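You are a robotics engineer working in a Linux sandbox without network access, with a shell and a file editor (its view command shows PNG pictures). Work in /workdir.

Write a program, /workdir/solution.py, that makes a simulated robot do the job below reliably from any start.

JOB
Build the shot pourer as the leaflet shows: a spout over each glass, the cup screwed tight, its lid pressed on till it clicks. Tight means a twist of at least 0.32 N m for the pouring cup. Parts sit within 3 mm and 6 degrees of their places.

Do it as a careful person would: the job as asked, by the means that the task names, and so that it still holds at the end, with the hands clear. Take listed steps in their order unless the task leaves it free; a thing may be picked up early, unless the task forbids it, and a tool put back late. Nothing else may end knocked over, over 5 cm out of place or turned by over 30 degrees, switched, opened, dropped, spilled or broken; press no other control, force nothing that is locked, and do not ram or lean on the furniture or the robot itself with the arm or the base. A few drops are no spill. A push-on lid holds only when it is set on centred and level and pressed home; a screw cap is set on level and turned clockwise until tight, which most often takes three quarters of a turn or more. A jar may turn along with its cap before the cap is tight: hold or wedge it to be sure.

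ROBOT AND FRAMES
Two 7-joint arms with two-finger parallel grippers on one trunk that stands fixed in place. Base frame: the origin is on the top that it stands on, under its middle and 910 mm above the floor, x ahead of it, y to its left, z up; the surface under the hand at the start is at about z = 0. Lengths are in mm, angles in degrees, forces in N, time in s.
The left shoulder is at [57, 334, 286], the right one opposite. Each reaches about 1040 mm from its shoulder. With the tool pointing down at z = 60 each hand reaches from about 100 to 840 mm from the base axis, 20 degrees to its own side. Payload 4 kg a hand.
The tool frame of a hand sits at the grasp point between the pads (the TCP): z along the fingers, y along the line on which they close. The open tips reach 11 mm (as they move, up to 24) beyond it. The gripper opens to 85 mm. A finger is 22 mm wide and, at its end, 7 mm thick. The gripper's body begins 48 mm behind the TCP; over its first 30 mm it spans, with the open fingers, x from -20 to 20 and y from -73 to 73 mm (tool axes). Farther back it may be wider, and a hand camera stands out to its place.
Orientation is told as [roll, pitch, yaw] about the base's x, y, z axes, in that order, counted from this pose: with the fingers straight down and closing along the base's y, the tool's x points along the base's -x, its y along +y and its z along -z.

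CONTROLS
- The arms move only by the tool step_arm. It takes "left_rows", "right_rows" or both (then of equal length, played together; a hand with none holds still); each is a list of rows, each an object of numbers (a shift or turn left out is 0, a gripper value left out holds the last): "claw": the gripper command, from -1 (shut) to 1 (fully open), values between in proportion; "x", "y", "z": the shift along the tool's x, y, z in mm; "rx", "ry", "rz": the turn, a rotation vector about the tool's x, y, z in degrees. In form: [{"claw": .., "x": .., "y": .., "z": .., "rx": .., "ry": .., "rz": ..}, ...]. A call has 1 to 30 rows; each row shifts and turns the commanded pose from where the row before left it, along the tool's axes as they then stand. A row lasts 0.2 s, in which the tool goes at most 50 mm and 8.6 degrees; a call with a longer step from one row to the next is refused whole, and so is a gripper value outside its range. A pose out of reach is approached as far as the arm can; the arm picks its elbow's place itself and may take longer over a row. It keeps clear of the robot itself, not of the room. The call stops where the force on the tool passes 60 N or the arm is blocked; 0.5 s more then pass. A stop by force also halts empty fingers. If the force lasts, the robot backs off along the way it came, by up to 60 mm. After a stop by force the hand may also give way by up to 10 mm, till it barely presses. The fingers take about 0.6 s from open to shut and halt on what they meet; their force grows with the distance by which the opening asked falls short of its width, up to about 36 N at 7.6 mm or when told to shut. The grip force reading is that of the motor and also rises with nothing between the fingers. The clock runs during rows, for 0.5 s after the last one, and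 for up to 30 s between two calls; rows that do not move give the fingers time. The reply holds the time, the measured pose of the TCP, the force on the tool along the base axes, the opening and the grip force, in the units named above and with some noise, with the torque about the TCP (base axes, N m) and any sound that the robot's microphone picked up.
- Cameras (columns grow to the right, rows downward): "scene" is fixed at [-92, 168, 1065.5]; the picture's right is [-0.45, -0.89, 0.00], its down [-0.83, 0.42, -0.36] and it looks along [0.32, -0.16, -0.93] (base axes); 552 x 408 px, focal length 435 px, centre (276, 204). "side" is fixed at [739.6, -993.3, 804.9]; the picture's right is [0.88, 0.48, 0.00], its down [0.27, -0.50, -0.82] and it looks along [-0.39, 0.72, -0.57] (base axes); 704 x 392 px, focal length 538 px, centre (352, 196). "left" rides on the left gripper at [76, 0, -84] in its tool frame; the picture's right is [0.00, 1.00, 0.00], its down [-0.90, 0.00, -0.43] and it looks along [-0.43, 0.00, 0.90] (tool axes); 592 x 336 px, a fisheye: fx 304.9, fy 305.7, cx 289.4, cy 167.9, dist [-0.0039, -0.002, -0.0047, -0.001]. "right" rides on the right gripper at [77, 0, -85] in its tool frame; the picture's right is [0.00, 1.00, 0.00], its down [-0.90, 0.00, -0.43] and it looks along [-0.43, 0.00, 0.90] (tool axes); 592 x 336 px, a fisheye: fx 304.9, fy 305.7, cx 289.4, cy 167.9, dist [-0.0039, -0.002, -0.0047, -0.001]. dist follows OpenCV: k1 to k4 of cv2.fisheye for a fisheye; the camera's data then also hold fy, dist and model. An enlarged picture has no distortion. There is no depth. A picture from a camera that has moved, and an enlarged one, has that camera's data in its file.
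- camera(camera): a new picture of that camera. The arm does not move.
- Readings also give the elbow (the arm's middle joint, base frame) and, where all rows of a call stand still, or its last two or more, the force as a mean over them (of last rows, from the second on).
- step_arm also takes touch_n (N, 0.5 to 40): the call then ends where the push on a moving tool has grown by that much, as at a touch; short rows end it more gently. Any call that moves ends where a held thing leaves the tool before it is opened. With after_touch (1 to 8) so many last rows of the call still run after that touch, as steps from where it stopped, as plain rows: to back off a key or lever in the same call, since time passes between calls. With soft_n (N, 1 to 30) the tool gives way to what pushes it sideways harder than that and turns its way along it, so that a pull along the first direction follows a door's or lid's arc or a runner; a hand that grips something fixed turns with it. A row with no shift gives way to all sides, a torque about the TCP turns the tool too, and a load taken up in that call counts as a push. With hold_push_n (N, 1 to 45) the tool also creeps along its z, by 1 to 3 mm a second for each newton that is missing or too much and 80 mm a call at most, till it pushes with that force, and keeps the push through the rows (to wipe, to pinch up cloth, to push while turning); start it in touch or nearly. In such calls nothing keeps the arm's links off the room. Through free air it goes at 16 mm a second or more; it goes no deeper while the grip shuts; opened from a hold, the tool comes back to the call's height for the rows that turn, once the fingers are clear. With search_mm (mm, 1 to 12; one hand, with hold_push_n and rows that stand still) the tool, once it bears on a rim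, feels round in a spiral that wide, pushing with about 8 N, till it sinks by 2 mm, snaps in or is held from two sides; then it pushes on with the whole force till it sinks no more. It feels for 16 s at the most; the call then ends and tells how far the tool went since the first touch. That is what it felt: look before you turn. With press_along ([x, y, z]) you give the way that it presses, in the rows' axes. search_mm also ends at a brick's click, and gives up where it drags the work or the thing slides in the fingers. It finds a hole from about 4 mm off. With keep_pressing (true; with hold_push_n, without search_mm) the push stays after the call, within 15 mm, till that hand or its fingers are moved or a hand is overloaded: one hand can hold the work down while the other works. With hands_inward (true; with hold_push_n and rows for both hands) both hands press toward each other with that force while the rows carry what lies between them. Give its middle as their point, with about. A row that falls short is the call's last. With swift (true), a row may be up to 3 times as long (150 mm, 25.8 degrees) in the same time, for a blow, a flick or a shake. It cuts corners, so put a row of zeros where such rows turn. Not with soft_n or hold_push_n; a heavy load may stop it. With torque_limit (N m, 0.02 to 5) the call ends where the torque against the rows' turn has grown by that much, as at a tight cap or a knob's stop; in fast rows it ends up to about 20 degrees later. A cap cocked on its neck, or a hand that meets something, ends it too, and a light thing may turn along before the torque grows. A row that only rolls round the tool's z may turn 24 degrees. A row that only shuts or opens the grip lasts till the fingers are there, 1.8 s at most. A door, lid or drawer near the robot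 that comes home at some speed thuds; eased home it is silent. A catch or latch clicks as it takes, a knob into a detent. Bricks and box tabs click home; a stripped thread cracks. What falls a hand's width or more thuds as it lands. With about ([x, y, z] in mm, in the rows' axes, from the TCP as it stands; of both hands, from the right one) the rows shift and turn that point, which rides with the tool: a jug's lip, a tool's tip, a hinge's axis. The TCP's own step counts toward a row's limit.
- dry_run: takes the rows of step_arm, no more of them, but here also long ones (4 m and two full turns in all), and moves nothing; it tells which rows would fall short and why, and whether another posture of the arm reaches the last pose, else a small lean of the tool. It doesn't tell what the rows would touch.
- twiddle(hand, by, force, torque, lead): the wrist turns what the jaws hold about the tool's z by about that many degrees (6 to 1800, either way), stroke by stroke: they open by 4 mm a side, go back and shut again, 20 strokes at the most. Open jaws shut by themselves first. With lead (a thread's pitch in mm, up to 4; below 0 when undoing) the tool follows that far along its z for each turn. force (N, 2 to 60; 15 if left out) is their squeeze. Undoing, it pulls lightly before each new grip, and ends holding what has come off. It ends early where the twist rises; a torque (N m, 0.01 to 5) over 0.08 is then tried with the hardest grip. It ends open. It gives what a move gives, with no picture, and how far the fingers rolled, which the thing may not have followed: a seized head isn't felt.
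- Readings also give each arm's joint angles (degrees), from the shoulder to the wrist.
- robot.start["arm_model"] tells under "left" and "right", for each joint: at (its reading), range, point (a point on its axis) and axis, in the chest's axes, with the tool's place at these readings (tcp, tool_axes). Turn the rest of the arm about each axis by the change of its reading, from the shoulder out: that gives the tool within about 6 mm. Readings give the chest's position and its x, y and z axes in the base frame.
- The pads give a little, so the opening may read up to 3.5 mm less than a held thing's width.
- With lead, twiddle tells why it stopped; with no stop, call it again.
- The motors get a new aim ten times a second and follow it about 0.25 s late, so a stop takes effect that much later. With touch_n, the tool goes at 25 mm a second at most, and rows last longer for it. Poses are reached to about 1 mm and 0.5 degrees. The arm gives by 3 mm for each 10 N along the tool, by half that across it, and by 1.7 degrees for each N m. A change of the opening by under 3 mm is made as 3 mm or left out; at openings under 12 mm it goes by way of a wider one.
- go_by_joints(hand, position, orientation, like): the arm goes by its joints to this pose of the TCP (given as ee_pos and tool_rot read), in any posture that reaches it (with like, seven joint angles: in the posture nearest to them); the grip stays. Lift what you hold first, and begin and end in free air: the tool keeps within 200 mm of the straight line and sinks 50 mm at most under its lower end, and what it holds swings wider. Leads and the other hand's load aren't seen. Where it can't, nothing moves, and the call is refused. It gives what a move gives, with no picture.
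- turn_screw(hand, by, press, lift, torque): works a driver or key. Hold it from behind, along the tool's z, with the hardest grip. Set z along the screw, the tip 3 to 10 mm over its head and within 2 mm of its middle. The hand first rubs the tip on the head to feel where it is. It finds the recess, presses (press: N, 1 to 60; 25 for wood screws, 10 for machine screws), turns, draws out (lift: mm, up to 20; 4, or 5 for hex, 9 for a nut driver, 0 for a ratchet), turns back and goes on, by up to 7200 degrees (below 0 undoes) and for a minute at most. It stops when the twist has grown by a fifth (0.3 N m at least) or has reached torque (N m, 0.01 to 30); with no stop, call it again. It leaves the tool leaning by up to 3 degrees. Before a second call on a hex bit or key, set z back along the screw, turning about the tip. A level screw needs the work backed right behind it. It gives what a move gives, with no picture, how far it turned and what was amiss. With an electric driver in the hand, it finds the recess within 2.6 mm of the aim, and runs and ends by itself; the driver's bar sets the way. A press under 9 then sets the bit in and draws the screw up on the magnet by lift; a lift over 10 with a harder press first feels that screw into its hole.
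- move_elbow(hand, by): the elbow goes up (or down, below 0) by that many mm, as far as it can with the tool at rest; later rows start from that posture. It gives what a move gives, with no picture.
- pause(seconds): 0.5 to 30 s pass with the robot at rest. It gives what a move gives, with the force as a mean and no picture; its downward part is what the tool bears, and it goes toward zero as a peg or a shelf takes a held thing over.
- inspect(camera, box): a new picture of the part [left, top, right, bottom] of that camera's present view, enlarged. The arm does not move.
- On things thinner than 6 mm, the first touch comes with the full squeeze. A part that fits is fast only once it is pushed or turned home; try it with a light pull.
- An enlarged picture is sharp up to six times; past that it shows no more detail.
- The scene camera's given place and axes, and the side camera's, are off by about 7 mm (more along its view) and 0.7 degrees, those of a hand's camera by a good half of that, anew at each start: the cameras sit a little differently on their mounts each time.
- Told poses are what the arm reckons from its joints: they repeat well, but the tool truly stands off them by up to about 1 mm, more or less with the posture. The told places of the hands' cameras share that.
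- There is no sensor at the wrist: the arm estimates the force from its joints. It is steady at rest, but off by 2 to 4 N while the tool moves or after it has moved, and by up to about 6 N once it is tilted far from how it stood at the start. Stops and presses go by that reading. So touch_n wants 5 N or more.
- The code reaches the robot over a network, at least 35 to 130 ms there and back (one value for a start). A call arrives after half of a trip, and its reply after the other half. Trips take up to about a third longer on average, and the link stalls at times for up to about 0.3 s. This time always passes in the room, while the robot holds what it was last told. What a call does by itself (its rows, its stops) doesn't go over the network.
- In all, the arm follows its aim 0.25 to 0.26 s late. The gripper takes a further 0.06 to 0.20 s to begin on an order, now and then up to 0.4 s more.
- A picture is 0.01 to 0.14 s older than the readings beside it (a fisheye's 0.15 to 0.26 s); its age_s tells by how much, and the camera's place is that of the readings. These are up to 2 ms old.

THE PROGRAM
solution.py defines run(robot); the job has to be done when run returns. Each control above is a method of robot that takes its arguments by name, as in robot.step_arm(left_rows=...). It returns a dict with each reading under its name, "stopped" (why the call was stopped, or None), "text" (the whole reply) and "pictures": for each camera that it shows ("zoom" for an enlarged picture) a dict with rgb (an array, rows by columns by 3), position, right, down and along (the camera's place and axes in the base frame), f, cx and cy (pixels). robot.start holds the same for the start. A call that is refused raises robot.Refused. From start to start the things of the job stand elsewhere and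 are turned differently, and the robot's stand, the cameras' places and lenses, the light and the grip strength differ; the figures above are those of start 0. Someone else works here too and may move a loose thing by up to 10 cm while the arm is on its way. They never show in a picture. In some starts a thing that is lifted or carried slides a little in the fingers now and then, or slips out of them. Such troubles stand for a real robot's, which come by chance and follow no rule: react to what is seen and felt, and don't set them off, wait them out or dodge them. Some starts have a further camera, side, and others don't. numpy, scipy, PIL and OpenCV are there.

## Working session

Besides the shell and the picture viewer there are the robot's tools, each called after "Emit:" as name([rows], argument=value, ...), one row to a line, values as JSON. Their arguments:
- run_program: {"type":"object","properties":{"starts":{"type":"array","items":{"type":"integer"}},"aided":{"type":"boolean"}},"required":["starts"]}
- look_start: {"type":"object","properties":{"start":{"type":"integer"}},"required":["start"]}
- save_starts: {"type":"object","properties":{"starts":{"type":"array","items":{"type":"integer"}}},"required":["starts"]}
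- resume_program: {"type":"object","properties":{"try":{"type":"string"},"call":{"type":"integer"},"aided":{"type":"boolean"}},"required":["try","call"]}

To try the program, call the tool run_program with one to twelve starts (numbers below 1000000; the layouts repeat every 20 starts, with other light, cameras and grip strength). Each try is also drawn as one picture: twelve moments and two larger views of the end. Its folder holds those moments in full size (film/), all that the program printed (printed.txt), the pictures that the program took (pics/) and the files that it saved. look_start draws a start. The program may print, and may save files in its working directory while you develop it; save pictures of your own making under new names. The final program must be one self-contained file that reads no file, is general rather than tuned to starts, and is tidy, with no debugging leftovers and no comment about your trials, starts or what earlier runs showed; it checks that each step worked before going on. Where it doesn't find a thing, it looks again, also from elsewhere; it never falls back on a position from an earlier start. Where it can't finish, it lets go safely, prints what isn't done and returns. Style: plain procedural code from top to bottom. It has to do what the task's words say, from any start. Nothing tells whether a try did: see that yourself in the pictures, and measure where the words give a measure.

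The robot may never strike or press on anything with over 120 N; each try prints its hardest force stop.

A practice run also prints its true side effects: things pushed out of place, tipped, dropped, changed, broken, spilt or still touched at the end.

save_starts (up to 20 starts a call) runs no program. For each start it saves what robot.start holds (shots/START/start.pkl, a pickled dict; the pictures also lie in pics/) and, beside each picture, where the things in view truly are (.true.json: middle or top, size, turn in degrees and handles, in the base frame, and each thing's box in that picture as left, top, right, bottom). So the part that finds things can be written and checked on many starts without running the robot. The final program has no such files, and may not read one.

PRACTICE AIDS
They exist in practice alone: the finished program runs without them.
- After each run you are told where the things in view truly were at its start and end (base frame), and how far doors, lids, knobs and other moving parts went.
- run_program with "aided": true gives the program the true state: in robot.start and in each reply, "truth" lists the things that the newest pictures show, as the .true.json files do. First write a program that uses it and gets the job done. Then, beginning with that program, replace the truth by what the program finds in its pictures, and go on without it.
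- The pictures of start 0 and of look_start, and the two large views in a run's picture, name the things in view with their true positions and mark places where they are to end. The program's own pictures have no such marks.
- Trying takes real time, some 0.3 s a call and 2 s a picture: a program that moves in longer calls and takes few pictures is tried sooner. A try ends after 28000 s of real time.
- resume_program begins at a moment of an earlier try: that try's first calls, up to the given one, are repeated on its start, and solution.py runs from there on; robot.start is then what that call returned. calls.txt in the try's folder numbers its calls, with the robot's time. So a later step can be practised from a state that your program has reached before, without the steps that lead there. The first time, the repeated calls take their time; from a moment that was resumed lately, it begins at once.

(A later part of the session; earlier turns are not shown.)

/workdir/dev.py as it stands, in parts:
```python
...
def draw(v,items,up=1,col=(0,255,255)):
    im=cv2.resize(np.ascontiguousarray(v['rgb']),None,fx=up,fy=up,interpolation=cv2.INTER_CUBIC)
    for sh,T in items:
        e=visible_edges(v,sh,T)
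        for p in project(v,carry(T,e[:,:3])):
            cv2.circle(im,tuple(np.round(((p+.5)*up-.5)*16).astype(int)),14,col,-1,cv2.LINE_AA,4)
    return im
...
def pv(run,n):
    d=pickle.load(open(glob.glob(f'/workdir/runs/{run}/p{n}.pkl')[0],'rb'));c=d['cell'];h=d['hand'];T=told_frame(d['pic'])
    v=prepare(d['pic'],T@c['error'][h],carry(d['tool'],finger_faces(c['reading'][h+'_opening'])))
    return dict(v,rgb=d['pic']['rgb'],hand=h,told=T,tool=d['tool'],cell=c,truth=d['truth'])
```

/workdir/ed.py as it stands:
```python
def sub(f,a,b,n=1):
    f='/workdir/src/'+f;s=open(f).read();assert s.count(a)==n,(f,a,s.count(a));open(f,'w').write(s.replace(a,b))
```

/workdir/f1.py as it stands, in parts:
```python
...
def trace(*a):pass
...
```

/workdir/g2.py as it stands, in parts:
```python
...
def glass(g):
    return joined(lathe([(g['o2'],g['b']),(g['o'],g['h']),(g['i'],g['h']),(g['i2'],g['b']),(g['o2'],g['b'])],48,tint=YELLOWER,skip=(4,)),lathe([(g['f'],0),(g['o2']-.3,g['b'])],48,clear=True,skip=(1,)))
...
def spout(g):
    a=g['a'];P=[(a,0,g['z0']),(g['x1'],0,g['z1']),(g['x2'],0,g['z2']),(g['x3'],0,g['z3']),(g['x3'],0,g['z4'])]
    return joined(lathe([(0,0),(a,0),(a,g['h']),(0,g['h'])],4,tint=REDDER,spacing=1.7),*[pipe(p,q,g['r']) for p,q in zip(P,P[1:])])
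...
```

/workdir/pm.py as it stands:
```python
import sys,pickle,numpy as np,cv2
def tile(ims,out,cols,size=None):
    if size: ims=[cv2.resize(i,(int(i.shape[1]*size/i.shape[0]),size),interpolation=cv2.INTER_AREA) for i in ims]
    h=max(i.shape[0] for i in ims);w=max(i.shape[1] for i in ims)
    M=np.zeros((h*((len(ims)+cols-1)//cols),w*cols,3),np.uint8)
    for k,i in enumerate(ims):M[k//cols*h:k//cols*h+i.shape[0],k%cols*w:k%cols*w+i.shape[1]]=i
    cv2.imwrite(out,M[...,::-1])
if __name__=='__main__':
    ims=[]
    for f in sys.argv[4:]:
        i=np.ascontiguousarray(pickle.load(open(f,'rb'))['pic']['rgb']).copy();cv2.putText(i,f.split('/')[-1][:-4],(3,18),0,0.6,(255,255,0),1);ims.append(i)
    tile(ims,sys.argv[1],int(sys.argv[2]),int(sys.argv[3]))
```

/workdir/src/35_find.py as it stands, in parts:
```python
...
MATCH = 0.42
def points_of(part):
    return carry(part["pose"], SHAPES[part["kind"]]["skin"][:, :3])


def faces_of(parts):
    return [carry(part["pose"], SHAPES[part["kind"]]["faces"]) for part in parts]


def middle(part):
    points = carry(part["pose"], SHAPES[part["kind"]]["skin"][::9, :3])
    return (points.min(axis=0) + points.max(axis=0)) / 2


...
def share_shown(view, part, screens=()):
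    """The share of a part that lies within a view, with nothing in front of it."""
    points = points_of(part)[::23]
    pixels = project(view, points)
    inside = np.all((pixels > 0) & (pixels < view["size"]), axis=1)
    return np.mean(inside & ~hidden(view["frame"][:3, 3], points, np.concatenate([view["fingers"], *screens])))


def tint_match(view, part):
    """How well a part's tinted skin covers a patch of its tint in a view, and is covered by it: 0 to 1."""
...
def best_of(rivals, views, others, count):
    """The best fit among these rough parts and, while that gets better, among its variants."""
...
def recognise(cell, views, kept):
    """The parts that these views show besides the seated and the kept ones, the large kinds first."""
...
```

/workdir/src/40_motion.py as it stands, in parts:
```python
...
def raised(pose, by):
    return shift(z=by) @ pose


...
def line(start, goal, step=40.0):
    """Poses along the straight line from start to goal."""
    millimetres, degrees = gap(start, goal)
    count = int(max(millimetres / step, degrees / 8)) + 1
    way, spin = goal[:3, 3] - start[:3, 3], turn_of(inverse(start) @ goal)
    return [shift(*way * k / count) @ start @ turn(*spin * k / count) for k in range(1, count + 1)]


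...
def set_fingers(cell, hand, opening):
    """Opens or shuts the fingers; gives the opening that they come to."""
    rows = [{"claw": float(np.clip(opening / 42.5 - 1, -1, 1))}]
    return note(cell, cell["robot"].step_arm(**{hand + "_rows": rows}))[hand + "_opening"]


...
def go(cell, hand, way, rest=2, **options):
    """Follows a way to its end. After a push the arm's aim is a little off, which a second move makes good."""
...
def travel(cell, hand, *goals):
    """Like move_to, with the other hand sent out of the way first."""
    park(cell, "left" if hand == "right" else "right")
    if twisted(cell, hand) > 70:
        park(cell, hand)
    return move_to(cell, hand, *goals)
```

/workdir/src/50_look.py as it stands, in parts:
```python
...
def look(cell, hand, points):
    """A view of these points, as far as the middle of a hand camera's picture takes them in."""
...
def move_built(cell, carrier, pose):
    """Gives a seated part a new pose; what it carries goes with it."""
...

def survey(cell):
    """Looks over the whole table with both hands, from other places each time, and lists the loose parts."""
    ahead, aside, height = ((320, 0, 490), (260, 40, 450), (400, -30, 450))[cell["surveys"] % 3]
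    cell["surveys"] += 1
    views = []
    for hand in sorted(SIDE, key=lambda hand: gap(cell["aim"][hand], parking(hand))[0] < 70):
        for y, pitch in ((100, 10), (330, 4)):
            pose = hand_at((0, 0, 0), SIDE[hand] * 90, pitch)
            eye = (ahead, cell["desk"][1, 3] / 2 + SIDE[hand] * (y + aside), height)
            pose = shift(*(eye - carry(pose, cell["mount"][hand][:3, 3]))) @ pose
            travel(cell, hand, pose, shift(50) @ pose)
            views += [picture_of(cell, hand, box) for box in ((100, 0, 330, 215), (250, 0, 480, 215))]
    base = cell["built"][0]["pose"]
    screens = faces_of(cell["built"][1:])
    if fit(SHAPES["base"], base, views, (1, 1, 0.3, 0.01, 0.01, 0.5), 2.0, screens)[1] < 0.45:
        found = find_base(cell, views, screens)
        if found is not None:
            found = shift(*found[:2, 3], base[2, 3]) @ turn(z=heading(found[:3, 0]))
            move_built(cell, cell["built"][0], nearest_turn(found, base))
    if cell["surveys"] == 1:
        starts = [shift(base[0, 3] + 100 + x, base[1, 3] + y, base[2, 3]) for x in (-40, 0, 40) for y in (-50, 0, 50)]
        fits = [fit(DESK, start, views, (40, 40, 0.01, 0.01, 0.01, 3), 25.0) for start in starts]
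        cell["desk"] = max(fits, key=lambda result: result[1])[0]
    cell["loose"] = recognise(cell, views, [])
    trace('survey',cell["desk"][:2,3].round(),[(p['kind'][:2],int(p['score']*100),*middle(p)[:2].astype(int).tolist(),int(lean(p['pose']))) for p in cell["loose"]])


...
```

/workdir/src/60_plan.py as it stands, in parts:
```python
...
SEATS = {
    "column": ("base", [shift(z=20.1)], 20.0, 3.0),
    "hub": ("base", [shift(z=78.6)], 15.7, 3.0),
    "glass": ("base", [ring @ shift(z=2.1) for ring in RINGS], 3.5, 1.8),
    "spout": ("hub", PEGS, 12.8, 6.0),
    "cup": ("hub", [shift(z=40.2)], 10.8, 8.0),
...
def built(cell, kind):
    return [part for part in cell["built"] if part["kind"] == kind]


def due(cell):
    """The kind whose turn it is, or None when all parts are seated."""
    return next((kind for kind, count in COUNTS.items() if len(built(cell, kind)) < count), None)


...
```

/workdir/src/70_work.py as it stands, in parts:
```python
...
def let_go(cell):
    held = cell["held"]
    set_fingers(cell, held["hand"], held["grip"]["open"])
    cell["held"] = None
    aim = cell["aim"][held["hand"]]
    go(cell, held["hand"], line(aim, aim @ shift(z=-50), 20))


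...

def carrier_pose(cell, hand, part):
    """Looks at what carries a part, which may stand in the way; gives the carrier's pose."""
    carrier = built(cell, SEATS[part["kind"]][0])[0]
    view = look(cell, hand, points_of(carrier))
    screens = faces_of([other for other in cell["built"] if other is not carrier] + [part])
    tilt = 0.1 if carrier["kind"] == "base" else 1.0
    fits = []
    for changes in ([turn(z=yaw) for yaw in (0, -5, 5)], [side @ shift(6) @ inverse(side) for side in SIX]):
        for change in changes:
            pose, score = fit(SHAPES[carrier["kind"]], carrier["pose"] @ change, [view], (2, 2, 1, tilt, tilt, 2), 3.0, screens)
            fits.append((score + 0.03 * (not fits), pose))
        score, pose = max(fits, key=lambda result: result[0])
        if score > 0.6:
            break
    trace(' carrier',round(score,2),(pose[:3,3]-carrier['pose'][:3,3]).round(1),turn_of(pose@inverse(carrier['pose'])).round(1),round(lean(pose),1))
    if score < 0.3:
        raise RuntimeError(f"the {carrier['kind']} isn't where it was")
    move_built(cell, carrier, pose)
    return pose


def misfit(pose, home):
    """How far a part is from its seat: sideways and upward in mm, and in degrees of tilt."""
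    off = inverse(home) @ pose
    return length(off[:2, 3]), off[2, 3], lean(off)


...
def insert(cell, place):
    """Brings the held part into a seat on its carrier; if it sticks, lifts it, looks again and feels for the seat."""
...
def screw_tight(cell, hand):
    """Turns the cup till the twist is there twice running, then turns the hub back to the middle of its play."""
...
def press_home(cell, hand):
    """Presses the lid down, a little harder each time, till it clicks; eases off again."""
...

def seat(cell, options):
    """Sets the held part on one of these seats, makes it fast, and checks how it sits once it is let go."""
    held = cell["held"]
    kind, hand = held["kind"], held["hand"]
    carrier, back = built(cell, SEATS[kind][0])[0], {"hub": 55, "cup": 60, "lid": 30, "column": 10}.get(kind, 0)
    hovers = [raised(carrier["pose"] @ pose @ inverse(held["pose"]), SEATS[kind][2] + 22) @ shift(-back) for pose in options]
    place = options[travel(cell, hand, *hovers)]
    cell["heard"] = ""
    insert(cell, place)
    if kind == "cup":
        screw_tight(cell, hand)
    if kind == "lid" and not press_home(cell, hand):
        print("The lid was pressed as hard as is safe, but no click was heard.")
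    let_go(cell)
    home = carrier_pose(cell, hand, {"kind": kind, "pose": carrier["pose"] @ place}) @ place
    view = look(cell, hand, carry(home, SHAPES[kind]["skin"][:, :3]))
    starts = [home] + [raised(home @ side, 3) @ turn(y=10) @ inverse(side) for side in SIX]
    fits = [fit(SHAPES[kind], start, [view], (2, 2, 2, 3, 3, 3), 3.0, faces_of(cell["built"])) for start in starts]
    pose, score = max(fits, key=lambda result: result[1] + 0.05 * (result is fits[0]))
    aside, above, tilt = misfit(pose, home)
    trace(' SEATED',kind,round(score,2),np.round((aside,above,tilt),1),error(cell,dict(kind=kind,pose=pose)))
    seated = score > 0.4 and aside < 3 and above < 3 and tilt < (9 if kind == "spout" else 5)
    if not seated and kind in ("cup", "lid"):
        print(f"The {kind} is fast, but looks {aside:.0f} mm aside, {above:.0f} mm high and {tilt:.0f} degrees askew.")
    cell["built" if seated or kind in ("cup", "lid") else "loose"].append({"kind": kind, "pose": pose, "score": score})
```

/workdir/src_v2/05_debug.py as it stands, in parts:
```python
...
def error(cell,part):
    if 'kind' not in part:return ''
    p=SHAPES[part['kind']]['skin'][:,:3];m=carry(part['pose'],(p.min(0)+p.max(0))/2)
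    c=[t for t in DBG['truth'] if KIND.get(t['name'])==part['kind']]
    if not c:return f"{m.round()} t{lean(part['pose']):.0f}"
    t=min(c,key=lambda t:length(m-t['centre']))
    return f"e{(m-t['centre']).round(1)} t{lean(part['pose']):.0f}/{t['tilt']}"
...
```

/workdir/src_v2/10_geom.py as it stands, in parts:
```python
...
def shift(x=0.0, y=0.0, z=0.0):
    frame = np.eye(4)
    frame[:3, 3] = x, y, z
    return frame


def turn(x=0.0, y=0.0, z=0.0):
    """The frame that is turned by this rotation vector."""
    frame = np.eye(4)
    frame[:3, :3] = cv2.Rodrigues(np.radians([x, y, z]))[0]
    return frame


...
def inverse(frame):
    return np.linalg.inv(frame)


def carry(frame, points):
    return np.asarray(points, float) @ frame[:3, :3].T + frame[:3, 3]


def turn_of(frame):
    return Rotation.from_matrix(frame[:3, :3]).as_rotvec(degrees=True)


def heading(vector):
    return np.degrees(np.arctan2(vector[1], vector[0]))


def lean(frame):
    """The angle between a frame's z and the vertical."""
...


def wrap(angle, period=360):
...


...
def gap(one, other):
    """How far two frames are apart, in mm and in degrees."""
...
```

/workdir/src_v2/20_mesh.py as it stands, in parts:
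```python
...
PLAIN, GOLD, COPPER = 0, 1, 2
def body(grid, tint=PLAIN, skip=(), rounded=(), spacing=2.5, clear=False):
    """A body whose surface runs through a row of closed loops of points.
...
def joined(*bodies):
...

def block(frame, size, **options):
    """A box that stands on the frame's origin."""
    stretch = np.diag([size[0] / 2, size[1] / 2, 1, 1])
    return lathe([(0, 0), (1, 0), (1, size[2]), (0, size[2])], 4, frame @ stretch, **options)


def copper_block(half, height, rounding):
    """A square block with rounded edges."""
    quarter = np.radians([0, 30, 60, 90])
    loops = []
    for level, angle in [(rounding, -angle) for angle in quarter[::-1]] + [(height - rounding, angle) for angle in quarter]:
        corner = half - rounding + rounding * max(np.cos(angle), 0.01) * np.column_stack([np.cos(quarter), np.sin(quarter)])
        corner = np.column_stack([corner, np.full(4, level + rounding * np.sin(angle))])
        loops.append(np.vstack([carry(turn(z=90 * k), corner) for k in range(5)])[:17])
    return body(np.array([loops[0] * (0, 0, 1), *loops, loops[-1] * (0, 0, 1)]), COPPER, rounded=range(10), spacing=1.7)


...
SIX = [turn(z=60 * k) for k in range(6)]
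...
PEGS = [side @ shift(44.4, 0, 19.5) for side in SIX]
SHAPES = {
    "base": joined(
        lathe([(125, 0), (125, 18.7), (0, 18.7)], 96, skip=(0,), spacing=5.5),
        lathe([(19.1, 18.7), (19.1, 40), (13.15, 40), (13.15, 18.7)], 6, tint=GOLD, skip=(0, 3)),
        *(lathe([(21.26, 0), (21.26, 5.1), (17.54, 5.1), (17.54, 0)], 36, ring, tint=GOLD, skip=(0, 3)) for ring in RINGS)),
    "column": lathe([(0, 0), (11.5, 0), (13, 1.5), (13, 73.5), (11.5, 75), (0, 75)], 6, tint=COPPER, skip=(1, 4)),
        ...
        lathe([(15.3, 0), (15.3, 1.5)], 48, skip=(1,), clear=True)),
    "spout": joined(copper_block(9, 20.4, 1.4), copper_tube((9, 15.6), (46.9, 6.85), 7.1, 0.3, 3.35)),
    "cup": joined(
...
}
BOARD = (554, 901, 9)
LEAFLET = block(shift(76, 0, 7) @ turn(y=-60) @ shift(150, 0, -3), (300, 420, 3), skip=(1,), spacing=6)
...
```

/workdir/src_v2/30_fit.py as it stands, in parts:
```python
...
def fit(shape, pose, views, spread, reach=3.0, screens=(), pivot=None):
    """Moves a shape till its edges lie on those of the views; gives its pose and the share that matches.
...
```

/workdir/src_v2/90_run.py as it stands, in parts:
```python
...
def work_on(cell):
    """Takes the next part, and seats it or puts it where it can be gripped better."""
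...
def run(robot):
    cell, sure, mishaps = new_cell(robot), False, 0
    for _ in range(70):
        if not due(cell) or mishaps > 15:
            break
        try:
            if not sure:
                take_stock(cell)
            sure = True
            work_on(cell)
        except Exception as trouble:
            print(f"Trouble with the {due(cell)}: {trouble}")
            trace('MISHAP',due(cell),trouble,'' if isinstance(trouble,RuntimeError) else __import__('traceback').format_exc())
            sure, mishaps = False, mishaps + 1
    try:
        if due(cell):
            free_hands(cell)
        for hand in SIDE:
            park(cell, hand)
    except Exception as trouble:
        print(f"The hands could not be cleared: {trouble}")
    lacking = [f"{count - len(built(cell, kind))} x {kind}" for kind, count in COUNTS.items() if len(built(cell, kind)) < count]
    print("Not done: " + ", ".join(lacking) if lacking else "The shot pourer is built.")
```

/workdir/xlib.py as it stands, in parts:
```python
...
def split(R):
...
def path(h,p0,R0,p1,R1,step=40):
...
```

View /workdir/v/a.png

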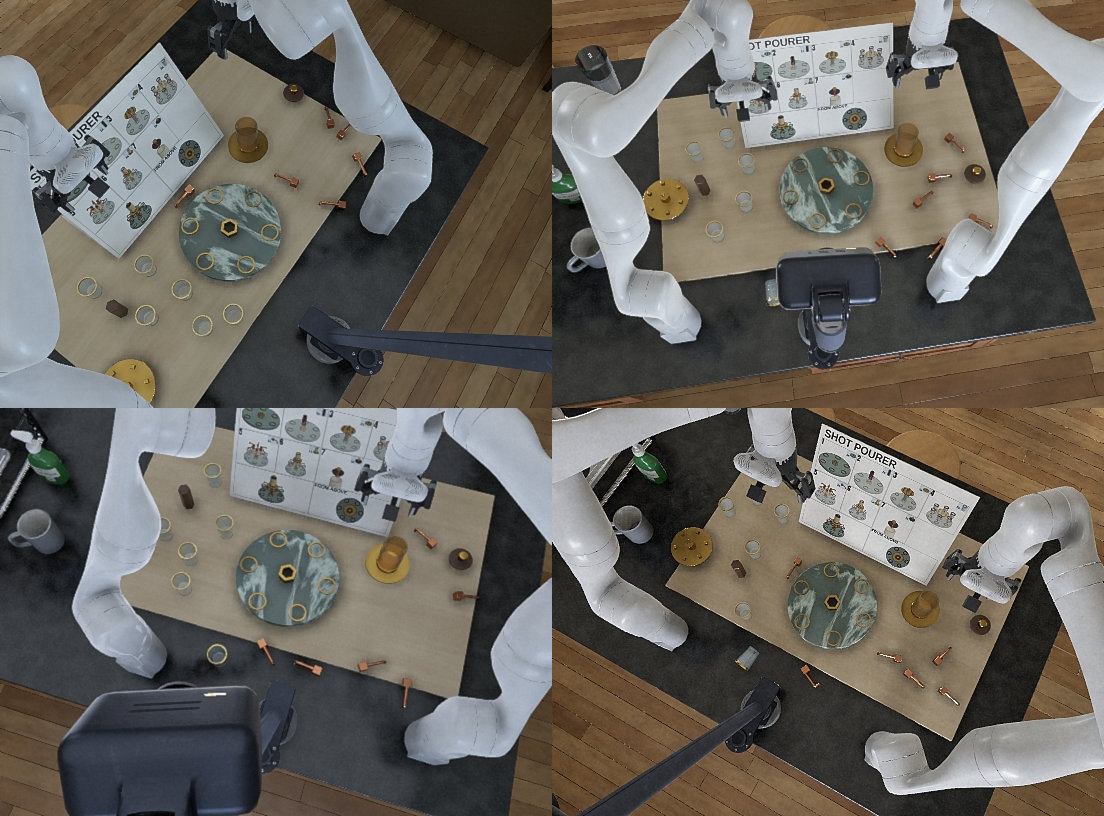

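```bash
cd /workdir && python - <<'E'
from dev import *
import PIL.Image as I
run='019_start35';ims=[]
for n in (129,132,144,152,160):
    v=pv(run,n);c=pv(run,n+1)['cell'];hub=built(c,'hub')[0]['pose']
    t=[t for t in v['truth'] if t['name']=='brass hub']
    print(n,round(heading(hub[:3,0])%60,1),hub[:3,3].round(1),[{k:x[k] for k in x if k not in('name','size','box')} for x in t])
    if n in (129,144,160):
        im=draw(v,[(SHAPES['hub'],hub)])
        ims.append(cv2.resize(im,None,fx=520/im.shape[1],fy=520/im.shape[1]))
h=max(i.shape[0] for i in ims);I.fromarray(np.hstack([np.pad(i,((0,h-i.shape[0]),(0,0),(0,0))) for i in ims])).save('v/b.png')
E
```

```text
129 35.0 [340.  -28.9  88.4] [{'centre': [340.0, -30.0, 113.0], 'yaw': 94.0, 'tilt': 0, 'foot_top_z': [88.0, 139.0]}]
132 39.4 [340.1 -28.9  88.5] [{'centre': [340.0, -30.0, 113.0], 'yaw': 90.0, 'tilt': 0, 'foot_top_z': [88.0, 139.0]}]
144 40.8 [340.  -29.5  88.6] [{'centre': [340.0, -30.0, 113.0], 'yaw': 90.0, 'tilt': 0, 'foot_top_z': [88.0, 139.0]}]
152 40.8 [340.  -29.5  88.6] [{'centre': [340.0, -30.0, 113.0], 'yaw': 90.0, 'tilt': 0, 'foot_top_z': [88.0, 139.0]}]
160 41.0 [339.6 -29.4  87.7] [{'centre': [340.0, -30.0, 113.0], 'yaw': 90.0, 'tilt': 0, 'foot_top_z': [88.0, 139.0]}]
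```

View /workdir/v/b.png

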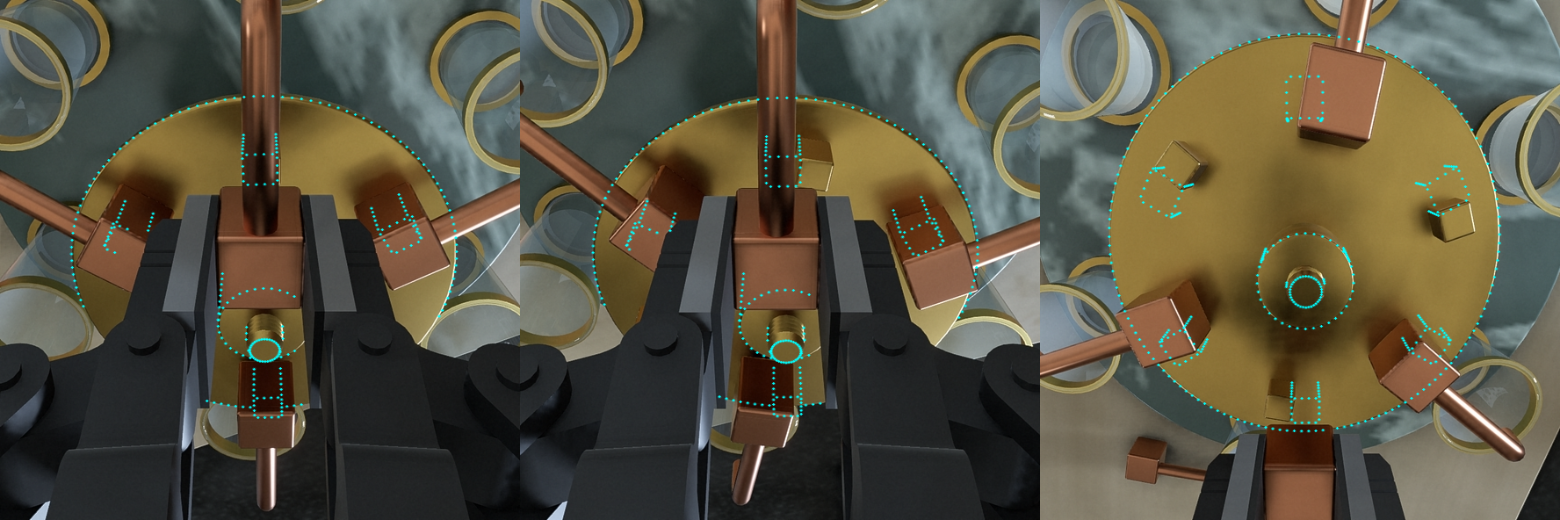

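```bash
cd /workdir && python - <<'E'
from ed import sub
f='20_mesh.py'
sub(f,'''def copper_block(half, height, rounding):
    """A square block with rounded edges."""
''','''def copper_block(frame, half=9.0, height=20.4, rounding=1.4):
    """A spout's square block with its rounded edges."""
''')
sub(f,'''    return body(np.array([loops[0] * (0, 0, 1), *loops, loops[-1] * (0, 0, 1)]), COPPER, rounded=range(10), spacing=1.7)
''','''    grid = carry(frame, [loops[0] * (0, 0, 1), *loops, loops[-1] * (0, 0, 1)])
    return body(grid, COPPER, rounded=range(10), spacing=1.7)
''')
sub(f,'copper_block(9, 20.4, 1.4)','copper_block(np.eye(4))')
sub(f,'''BOARD = (554''','''PEG_BLOCKS = [copper_block(peg) for peg in PEGS]
BOARD = (554''')
f='70_work.py'
s=open('src/'+f).read()
a=s.index('def carrier_pose');b=s.index('def misfit')
s=s[:a]+'''def carrier_pose(cell, hand, part):
    """Looks at what carries a part, which may stand in the way; gives the carrier's pose."""
    carrier = built(cell, SEATS[part["kind"]][0])[0]
    return refit(cell, carrier, [look(cell, hand, points_of(carrier))], [part])


'''+s[b:]
open('src/'+f,'w').write(s)
f='50_look.py'
sub(f,'''def survey(cell):''','''def refit(cell, carrier, views, in_front=()):
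    """Measures anew where a carrier stands. The hub's turn shows best by the spouts that it carries."""
    shape, spouts = SHAPES[carrier["kind"]], built(cell, "spout") if carrier["kind"] == "hub" else []
    shape = joined(shape, *(block for peg, block in zip(PEGS, PEG_BLOCKS)
                            if any(gap(carrier["pose"] @ peg, spout["pose"])[0] < 10 for spout in spouts)))
    screens = faces_of([other for other in cell["built"] if not any(other is own for own in [carrier] + spouts)] + [*in_front])
    tilt = 0.1 if carrier["kind"] == "base" else 1.0
    fits = []
    for changes in ([turn(z=yaw) for yaw in (0, -4, 4, -8, 8)], [side @ shift(6) @ inverse(side) for side in SIX]):
        for change in changes:
            pose, score = fit(shape, carrier["pose"] @ change, views, (2, 2, 1, tilt, tilt, 2), 3.0, screens)
            fits.append((score + 0.01 * (not fits), pose))
        score, pose = max(fits, key=lambda result: result[0])
        if score > 0.6:
            break
    trace(' carrier',round(score,2),(pose[:3,3]-carrier['pose'][:3,3]).round(1),turn_of(pose@inverse(carrier['pose'])).round(1),round(lean(pose),1))
    if score < 0.3:
        raise RuntimeError(f"the {carrier['kind']} isn't where it was")
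    move_built(cell, carrier, pose)
    return pose


def survey(cell):''')
E
cat > f4.py <<'E'
import os;os.environ['OMP_NUM_THREADS']=os.environ['OPENBLAS_NUM_THREADS']='1'
from dev import *
import dev,re,multiprocessing as mp
dev.trace=lambda *a:None
def job(d):
    run=d[5:];out=[];L=open(d+'/trace.txt').read().split('\n');old=[];new=[];xy=[]
    for i,l in enumerate(L):
        w=l.split()
        if len(w)>3 and w[2]=='carrier':
            n=int(w[1][1:])
            if not os.path.exists(f'{d}/p{n+1}.pkl'):continue
            v=pv(run,n);c=v['cell']
            if due(c) not in('spout','cup'):continue
            t=[t for t in v['truth'] if t['name']=='brass hub']
            if not t:continue
            t=t[0];o=built(pv(run,n+1)['cell'],'hub')[0]['pose']
            front=[dict(c['held'],pose=v['tool']@c['held']['pose'])] if c['held'] else [pv(run,n+2)['cell']['built'][-1]] if os.path.exists(f'{d}/p{n+2}.pkl') else []
            P=refit(c,built(c,'hub')[0],[v],front)
            old.append(wrap(heading(o[:3,0])-t['yaw'],60));new.append(wrap(heading(P[:3,0])-t['yaw'],60));xy.append((P-o)[:2,3])
    f=lambda a:' '.join(f'{x:.0f}' for x in a)
    return f"{run}\n old {f(old)}\n new {f(new)}  dxy {np.abs(xy).max(0) if xy else ''}"
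with mp.Pool(2) as P:
    for r in P.imap(job,sorted(glob.glob(f'runs/{sys.argv[1]}_start*'))):print(r)
E
time python f4.py 019
```

```text
019_start28
 old -1 -0 -0 0 0 -0 -0 0 -0 -0 -0 -0 -0 -0 2 2 2 2 1 1
 new -1 -0 -0 0 -0 -0 -1 -0 -0 -0 -1 -1 0 -1 -7 -2 -7 -2 -1 9  dxy [1.05 1.32]
019_start30
 old 0 -0 -0 -0 -0 -1 -0 -0 -1 0 -1
 new 0 -0 -0 -0 -0 -1 -0 -0 -1 -0 0  dxy [1.12 0.42]
019_start31
 old -0 1 1 0 -0 -0 -0 0 -0 1 0 -1 -1 -3
 new -0 1 1 0 0 -1 -1 -0 -0 0 0 -1 -1 -2  dxy [0.32 0.14]
019_start32
 old -0 -0 0 -1 -0 0 0 -0 -0 -0 0 1 1 1 5
 new -0 -0 0 -1 -0 1 0 0 -0 -0 -0 0 0 -7 9  dxy [0.19 0.14]
019_start33
 old 0 0 0 -1 -0 0 0 1 0 -0 0 0 0 0
 new 0 0 0 1 -0 0 0 1 0 0 0 -0 -0 8  dxy [0.19 0.07]
019_start34
 old -0 -0 0 1 0 1 0 1 -0 -1
 new -0 -0 0 0 1 1 1 -0 -0 0  dxy [0.67 0.41]
019_start35
 old 0 0 0 0 0 -1 1 9 9 10 10 11 11 1 0 1
 new 0 0 0 0 0 0 -0 0 0 0 1 1 0 0 0 -0  dxy [0.11 0.08]
019_start36
 old 
 new   dxy 
real	0m17.921s
user	0m28.774s
sys	0m1.045s
```

```bash
cd /workdir && python - <<'E'
from ed import sub
f='20_mesh.py'
sub(f,'''def copper_block(frame, half=9.0, height=20.4, rounding=1.4):
    """A spout's square block with its rounded edges."""
''','''def copper_block(half, height, rounding):
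    """A square block with rounded edges."""
''')
sub(f,'''    grid = carry(frame, [loops[0] * (0, 0, 1), *loops, loops[-1] * (0, 0, 1)])
    return body(grid, COPPER, rounded=range(10), spacing=1.7)
''','''    return body(np.array([loops[0] * (0, 0, 1), *loops, loops[-1] * (0, 0, 1)]), COPPER, rounded=range(10), spacing=1.7)
''')
sub(f,'copper_block(np.eye(4))','copper_block(9, 20.4, 1.4)')
sub(f,'''PEG_BLOCKS = [copper_block(peg) for peg in PEGS]
''','')
sub(f,'''def block(frame, size''','''def moved(frame, shape):
    """A shape that stands in this frame."""
    edges, skin = shape["edges"].copy(), shape["skin"].copy()
    for table, columns in ((edges, 12), (skin, 6)):
        table[:, :columns] = (table[:, :columns].reshape(-1, 3) @ frame[:3, :3].T).reshape(-1, columns)
        table[:, :3] += frame[:3, 3]
    return {"edges": edges, "faces": carry(frame, shape["faces"]), "skin": skin}


def block(frame, size''')
sub('50_look.py','''*(block for peg, block in zip(PEGS, PEG_BLOCKS)
''','''*(moved(peg, SHAPES["spout"]) for peg in PEGS
''')
E
time python f4.py 019
```

```text
019_start28
 old -1 -0 -0 0 0 -0 -0 0 -0 -0 -0 -0 -0 -0 2 2 2 2 1 1
 new -1 -0 -0 0 -0 -0 -0 0 -0 -0 -0 -0 -0 -0 -1 -1 -0 -0 -0 0  dxy [1.07 1.08]
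019_start30
 old 0 -0 -0 -0 -0 -1 -0 -0 -1 0 -1
 new 0 -0 -0 -0 -0 -1 -0 -0 -1 -0 -0  dxy [1.82 0.84]
019_start31
 old -0 1 1 0 -0 -0 -0 0 -0 1 0 -1 -1 -3
 new -0 1 1 0 -0 -1 -0 -0 -0 -0 -0 -1 -0 -1  dxy [0.32 0.18]
019_start32
 old -0 -0 0 -1 -0 0 0 -0 -0 -0 0 1 1 1 5
 new -0 -0 -0 -0 -0 0 0 -0 -0 -0 -0 0 -0 0 -0  dxy [0.63 0.24]
019_start33
 old 0 0 0 -1 -0 0 0 1 0 -0 0 0 0 0
 new 0 0 0 0 0 0 0 0 0 0 0 -0 -0 0  dxy [0.25 0.06]
019_start34
 old -0 -0 0 1 0 1 0 1 -0 -1
 new -0 -0 -0 0 1 1 1 -0 -0 0  dxy [0.21 0.16]
019_start35
 old 0 0 0 0 0 -1 1 9 9 10 10 11 11 1 0 1
 new 0 0 -0 1 0 0 -0 0 0 0 0 0 0 1 0 -0  dxy [0.27 0.11]
019_start36
 old 
 new   dxy 
real	0m18.261s
user	0m30.139s
sys	0m0.662s
```

```bash
cd /workdir && grep -A14 "== twiddle" runs/019_start31/texts.txt | grep -vE "^(right|left)_(ee|tool|joint|elbow|gripper|contact)|^left|^chest|^clock" | cut -c1-250; for s in 28 32 33; do grep twiddle runs/019_start$s/trace.txt | cut -c1-230 | sed 's/\[[^]]*\] \[[^]]*\]//'; done; grep press runs/019_start31/trace.txt | cut -c1-120
```

```text
== twiddle 815.4
right_mean force: [0.51, -0.19, 0.44]
--
== twiddle 869.0
right_mean force: [-0.2, -0.42, -0.01]
--
== twiddle 881.2
right_mean force: [0.03, -0.86, 0.25]
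927 p175   twiddle  [-0.07, 0.06, -0.05] 70.4  {'fingers rolled': 600.0, 'strokes': 4}
983 p175   twiddle  [0.21, 0.08, -0.11] 70.0 the twist at the wrist rose to the torque asked for {'fingers rolled': 488.0, 'strokes': 6}
995 p175   twiddle  [0.24, -0.01, -0.06] 70.4 the twist at the wrist rose to the torque asked for {'fingers rolled': 2.0, 'strokes': 2}
795 p148   twiddle  [-0.03, -0.22, 0.03] 70.3  {'fingers rolled': 600.0, 'strokes': 4}
849 p148   twiddle  [0.08, 0.0, 0.13] 70.3 the twist at the wrist rose to the torque asked for {'fingers rolled': 502.0, 'strokes': 5}
861 p148   twiddle  [-0.22, -0.07, -0.05] 70.1 the twist at the wrist rose to the torque asked for {'fingers rolled': 2.0, 'strokes': 2}
1061 p209   twiddle  [0.07, 0.18, 0.11] 70.3  {'fingers rolled': 600.0, 'strokes': 4}
1117 p209   twiddle  [-0.02, 0.2, 0.09] 70.3 the twist at the wrist rose to the torque asked for {'fingers rolled': 487.0, 'strokes': 6}
1128 p209   twiddle  [-0.04, 0.2, -0.01] 70.3 the twist at the wrist rose to the torque asked for {'fingers rolled': 2.0, 'strokes': 2}
917 p166   press [-0.6 -6.3  1.2] [0.6, -0.9, 4.9] [0.06, -0.01, 0.02] 21.6  
918 p166   press [-0.9 -6.4  1.2] [0.9, -1.5, 6.7] [0.16, 0.14, -0.02] 21.6  
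919 p166   press [-0.3 -5.6  1.2] [0.8, -1.4, 8.4] [0.18, 0.11, 0.02] 21.6  
920 p166   press [-0.2 -5.9  0.9] [1.3, -1.4, 10.7] [0.14, 0.22, 0.02] 21.6  
921 p166   press [-0.6 -5.1 -0. ] [0.6, -1.4, 13.5] [0.06, 0.49, -0.02] 21.6  {'heard': 'snap'}
```

```bash
cd /workdir && python - <<'E'
from ed import sub
f='50_look.py'
sub(f,'''def survey(cell):''','''def recount(cell, views):
    """Strikes off those seated glasses and spouts that the views no longer show in their seats."""
    refit(cell, built(cell, "hub")[0], views)
    for part in built(cell, "glass") + built(cell, "spout"):
        others = [other for other in cell["built"] if other is not part]
        screens = faces_of(others)
        best = sorted(views, key=lambda view: -share_shown(view, part, screens))[:4]
        pose, score = fit(SHAPES[part["kind"]], part["pose"], best, (1.5, 1.5, 1, 1, 1, 2), 3.0, screens)
        tint = max(tint_match(view, dict(part, pose=pose)) for view in best)
        if score * tint < 0.07:
            trace('STRUCK',part['kind'],middle(part).round(),round(score,2),round(tint,2))
            cell["built"] = others


def survey(cell):''')
sub(f,'''    cell["loose"] = recognise(cell, views, [])
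''','''    if built(cell, "hub") and not built(cell, "cup"):
        recount(cell, views)
    on_top = [best_of([part], views, cell["built"], 2) for part in cell["loose"] if middle(part)[2] > 80]
    on_top = [part for part in on_top if part["score"] > MATCH]
    cell["loose"] = on_top + recognise(cell, views, on_top)
''')
f='70_work.py'
s=open('src/'+f).read()
a=s.index('def seat(cell')
s=s[:a]+'''def centre_hub(cell, hand):
    """Turns the hub by the cup till it stands in line with the base, with each spout right over its glass."""
    base, hub = cell["built"][0], built(cell, "hub")[0]
    for _ in range(3):
        views = [look(cell, hand, points_of(base))]
        off = -heading(refit(cell, base, views)[:3, 0])
        off = wrap(off + heading(refit(cell, hub, views)[:3, 0]), 60)
        trace(' centre',round(off,1))
        if abs(off) < 1.5:
            return
        over, opening = cell["aim"][hand], cell["reading"][hand + "_opening"]
        go(cell, hand, line(over, over @ shift(z=50), 10), touch_n=10)
        set_fingers(cell, hand, 0)
        go(cell, hand, [cell["aim"][hand] @ turn(z=off * share) for share in (0.5, 1)])
        set_fingers(cell, hand, opening)
        go(cell, hand, line(cell["aim"][hand], over, 20))


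def check_seated(cell, hand, part, place):
    """Looks how a part sits once it is let go; tells whether it is in its place."""
    kind, others = part["kind"], [other for other in cell["built"] if other is not part]
    home = carrier_pose(cell, hand, part) @ place
    view = look(cell, hand, carry(home, SHAPES[kind]["skin"][:, :3]))
    starts = [home] + [raised(home @ side, 3) @ turn(y=10) @ inverse(side) for side in SIX]
    fits = [fit(SHAPES[kind], start, [view], (2, 2, 2, 3, 3, 3), 3.0, faces_of(others)) for start in starts]
    part["pose"], part["score"] = max(fits, key=lambda result: result[1] + 0.05 * (result is fits[0]))
    aside, above, tilt = misfit(part["pose"], home)
    trace(' SEATED',kind,round(part['score'],2),np.round((aside,above,tilt),1),error(cell,part))
    return part["score"] > 0.4 and aside < 3 and above < 3 and tilt < (9 if kind == "spout" else 5)


def seat(cell, options):
    """Sets the held part on one of these seats, makes it fast and checks it; a part that sits badly stays a loose one."""
    held = cell["held"]
    kind, hand = held["kind"], held["hand"]
    carrier, back = built(cell, SEATS[kind][0])[0], {"hub": 55, "cup": 60, "lid": 30, "column": 10}.get(kind, 0)
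    hovers = [raised(carrier["pose"] @ pose @ inverse(held["pose"]), SEATS[kind][2] + 22) @ shift(-back) for pose in options]
    place = options[travel(cell, hand, *hovers)]
    cell["heard"] = ""
    insert(cell, place)
    if kind == "cup":
        screw_tight(cell, hand)
    if kind == "lid" and not press_home(cell, hand):
        print("The lid was pressed as hard as is safe, but no click was heard.")
    part, fast = {"kind": kind, "pose": carrier["pose"] @ place, "score": 1}, kind in ("cup", "lid")
    cell["built" if fast else "loose"].append(part)
    let_go(cell)
    if kind == "cup":
        centre_hub(cell, hand)
    seated = check_seated(cell, hand, part, place)
    if seated and not fast:
        cell["built"].append(cell["loose"].pop())
    if fast and not seated:
        print(f"The {kind} is fast, but does not look as if it sat in its place.")
'''
open('src/'+f,'w').write(s)
f='90_run.py'
sub(f,'''            sure = True
            work_on(cell)
''','''            kind = due(cell)
            work_on(cell)
            sure = (kind, due(cell)) != ("spout", "cup")  # a last look at glasses and spouts, before the cup locks them in
''')
E
sh build.sh; python -c "import solution" && python t4.py 019 1
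```

```text
start28 p16 16s n16 lid['0.73/2'] 
start30 p16 17s n16 lid['0.78/0'] 
start31 p16 24s n16 lid['0.71/0'] 
start32 p16 40s n16 lid['0.79/2'] 
start33 p16 17s n16 lid['0.78/0'] 
start34 p16 34s n16 lid['0.70/0'] glass s0.57 d2 t84/84
start35 p16 16s n16 lid['0.78/3'] 
start36 p16 15s n16 lid['0.71/0'] 
```

```bash
cd /workdir && cat > f3.py <<'E'
from dev import *
import dev;dev.trace=print
for run,n in (('019_start30',47),('019_start30',114),('019_start30',175),('019_start33',163),('019_start34',137),('019_start35',50),('019_start35',155),('019_start28',169),('019_start31',108)):
    V=[pv(run,k) for k in range(n-7,n+1)];c=pv(run,n+1)['cell'];t=time.time();k=len(c['built'])
    recount(c,V);print(run,n,k,len(c['built']),round(time.time()-t))
E
python f3.py
```

```text
 carrier 0.68 [-1.   0.8 -1.3] [0.6 1.7 0.9] 1.4
019_start30 47 3 3 0
 carrier 0.68 [-0.7  0.  -0. ] [ 0.8 -0.6 -0.3] 0.4
019_start30 114 10 10 1
 carrier 0.59 [ 0.1 -0.9 -0.1] [ 0.7 -0.3  0.3] 0.5
019_start30 175 13 13 2
 carrier 0.63 [ 0.5 -1.3 -0.4] [-0.2 -1.2  0.2] 1.5
019_start33 163 11 11 2
 carrier 0.58 [1.  0.7 0. ] [0.5 0.2 1.1] 0.5
019_start34 137 14 14 2
 carrier 0.71 [-0.4  0.1  0.4] [-0.1 -0.  -0.1] 0.2
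019_start35 50 4 4 1
 carrier 0.7 [-0.5  0.3 -1. ] [  0.   -0.1 -10.7] 0.2
019_start35 155 12 12 2
 carrier 0.43 [-1.8 -1.  -0.3] [-0.1 -0.4 -2.1] 0.2
019_start28 169 15 15 3
 carrier 0.61 [1.3 0.6 1.3] [-0.  -0.1 -0.2] 0.3
019_start31 108 11 11 1
```

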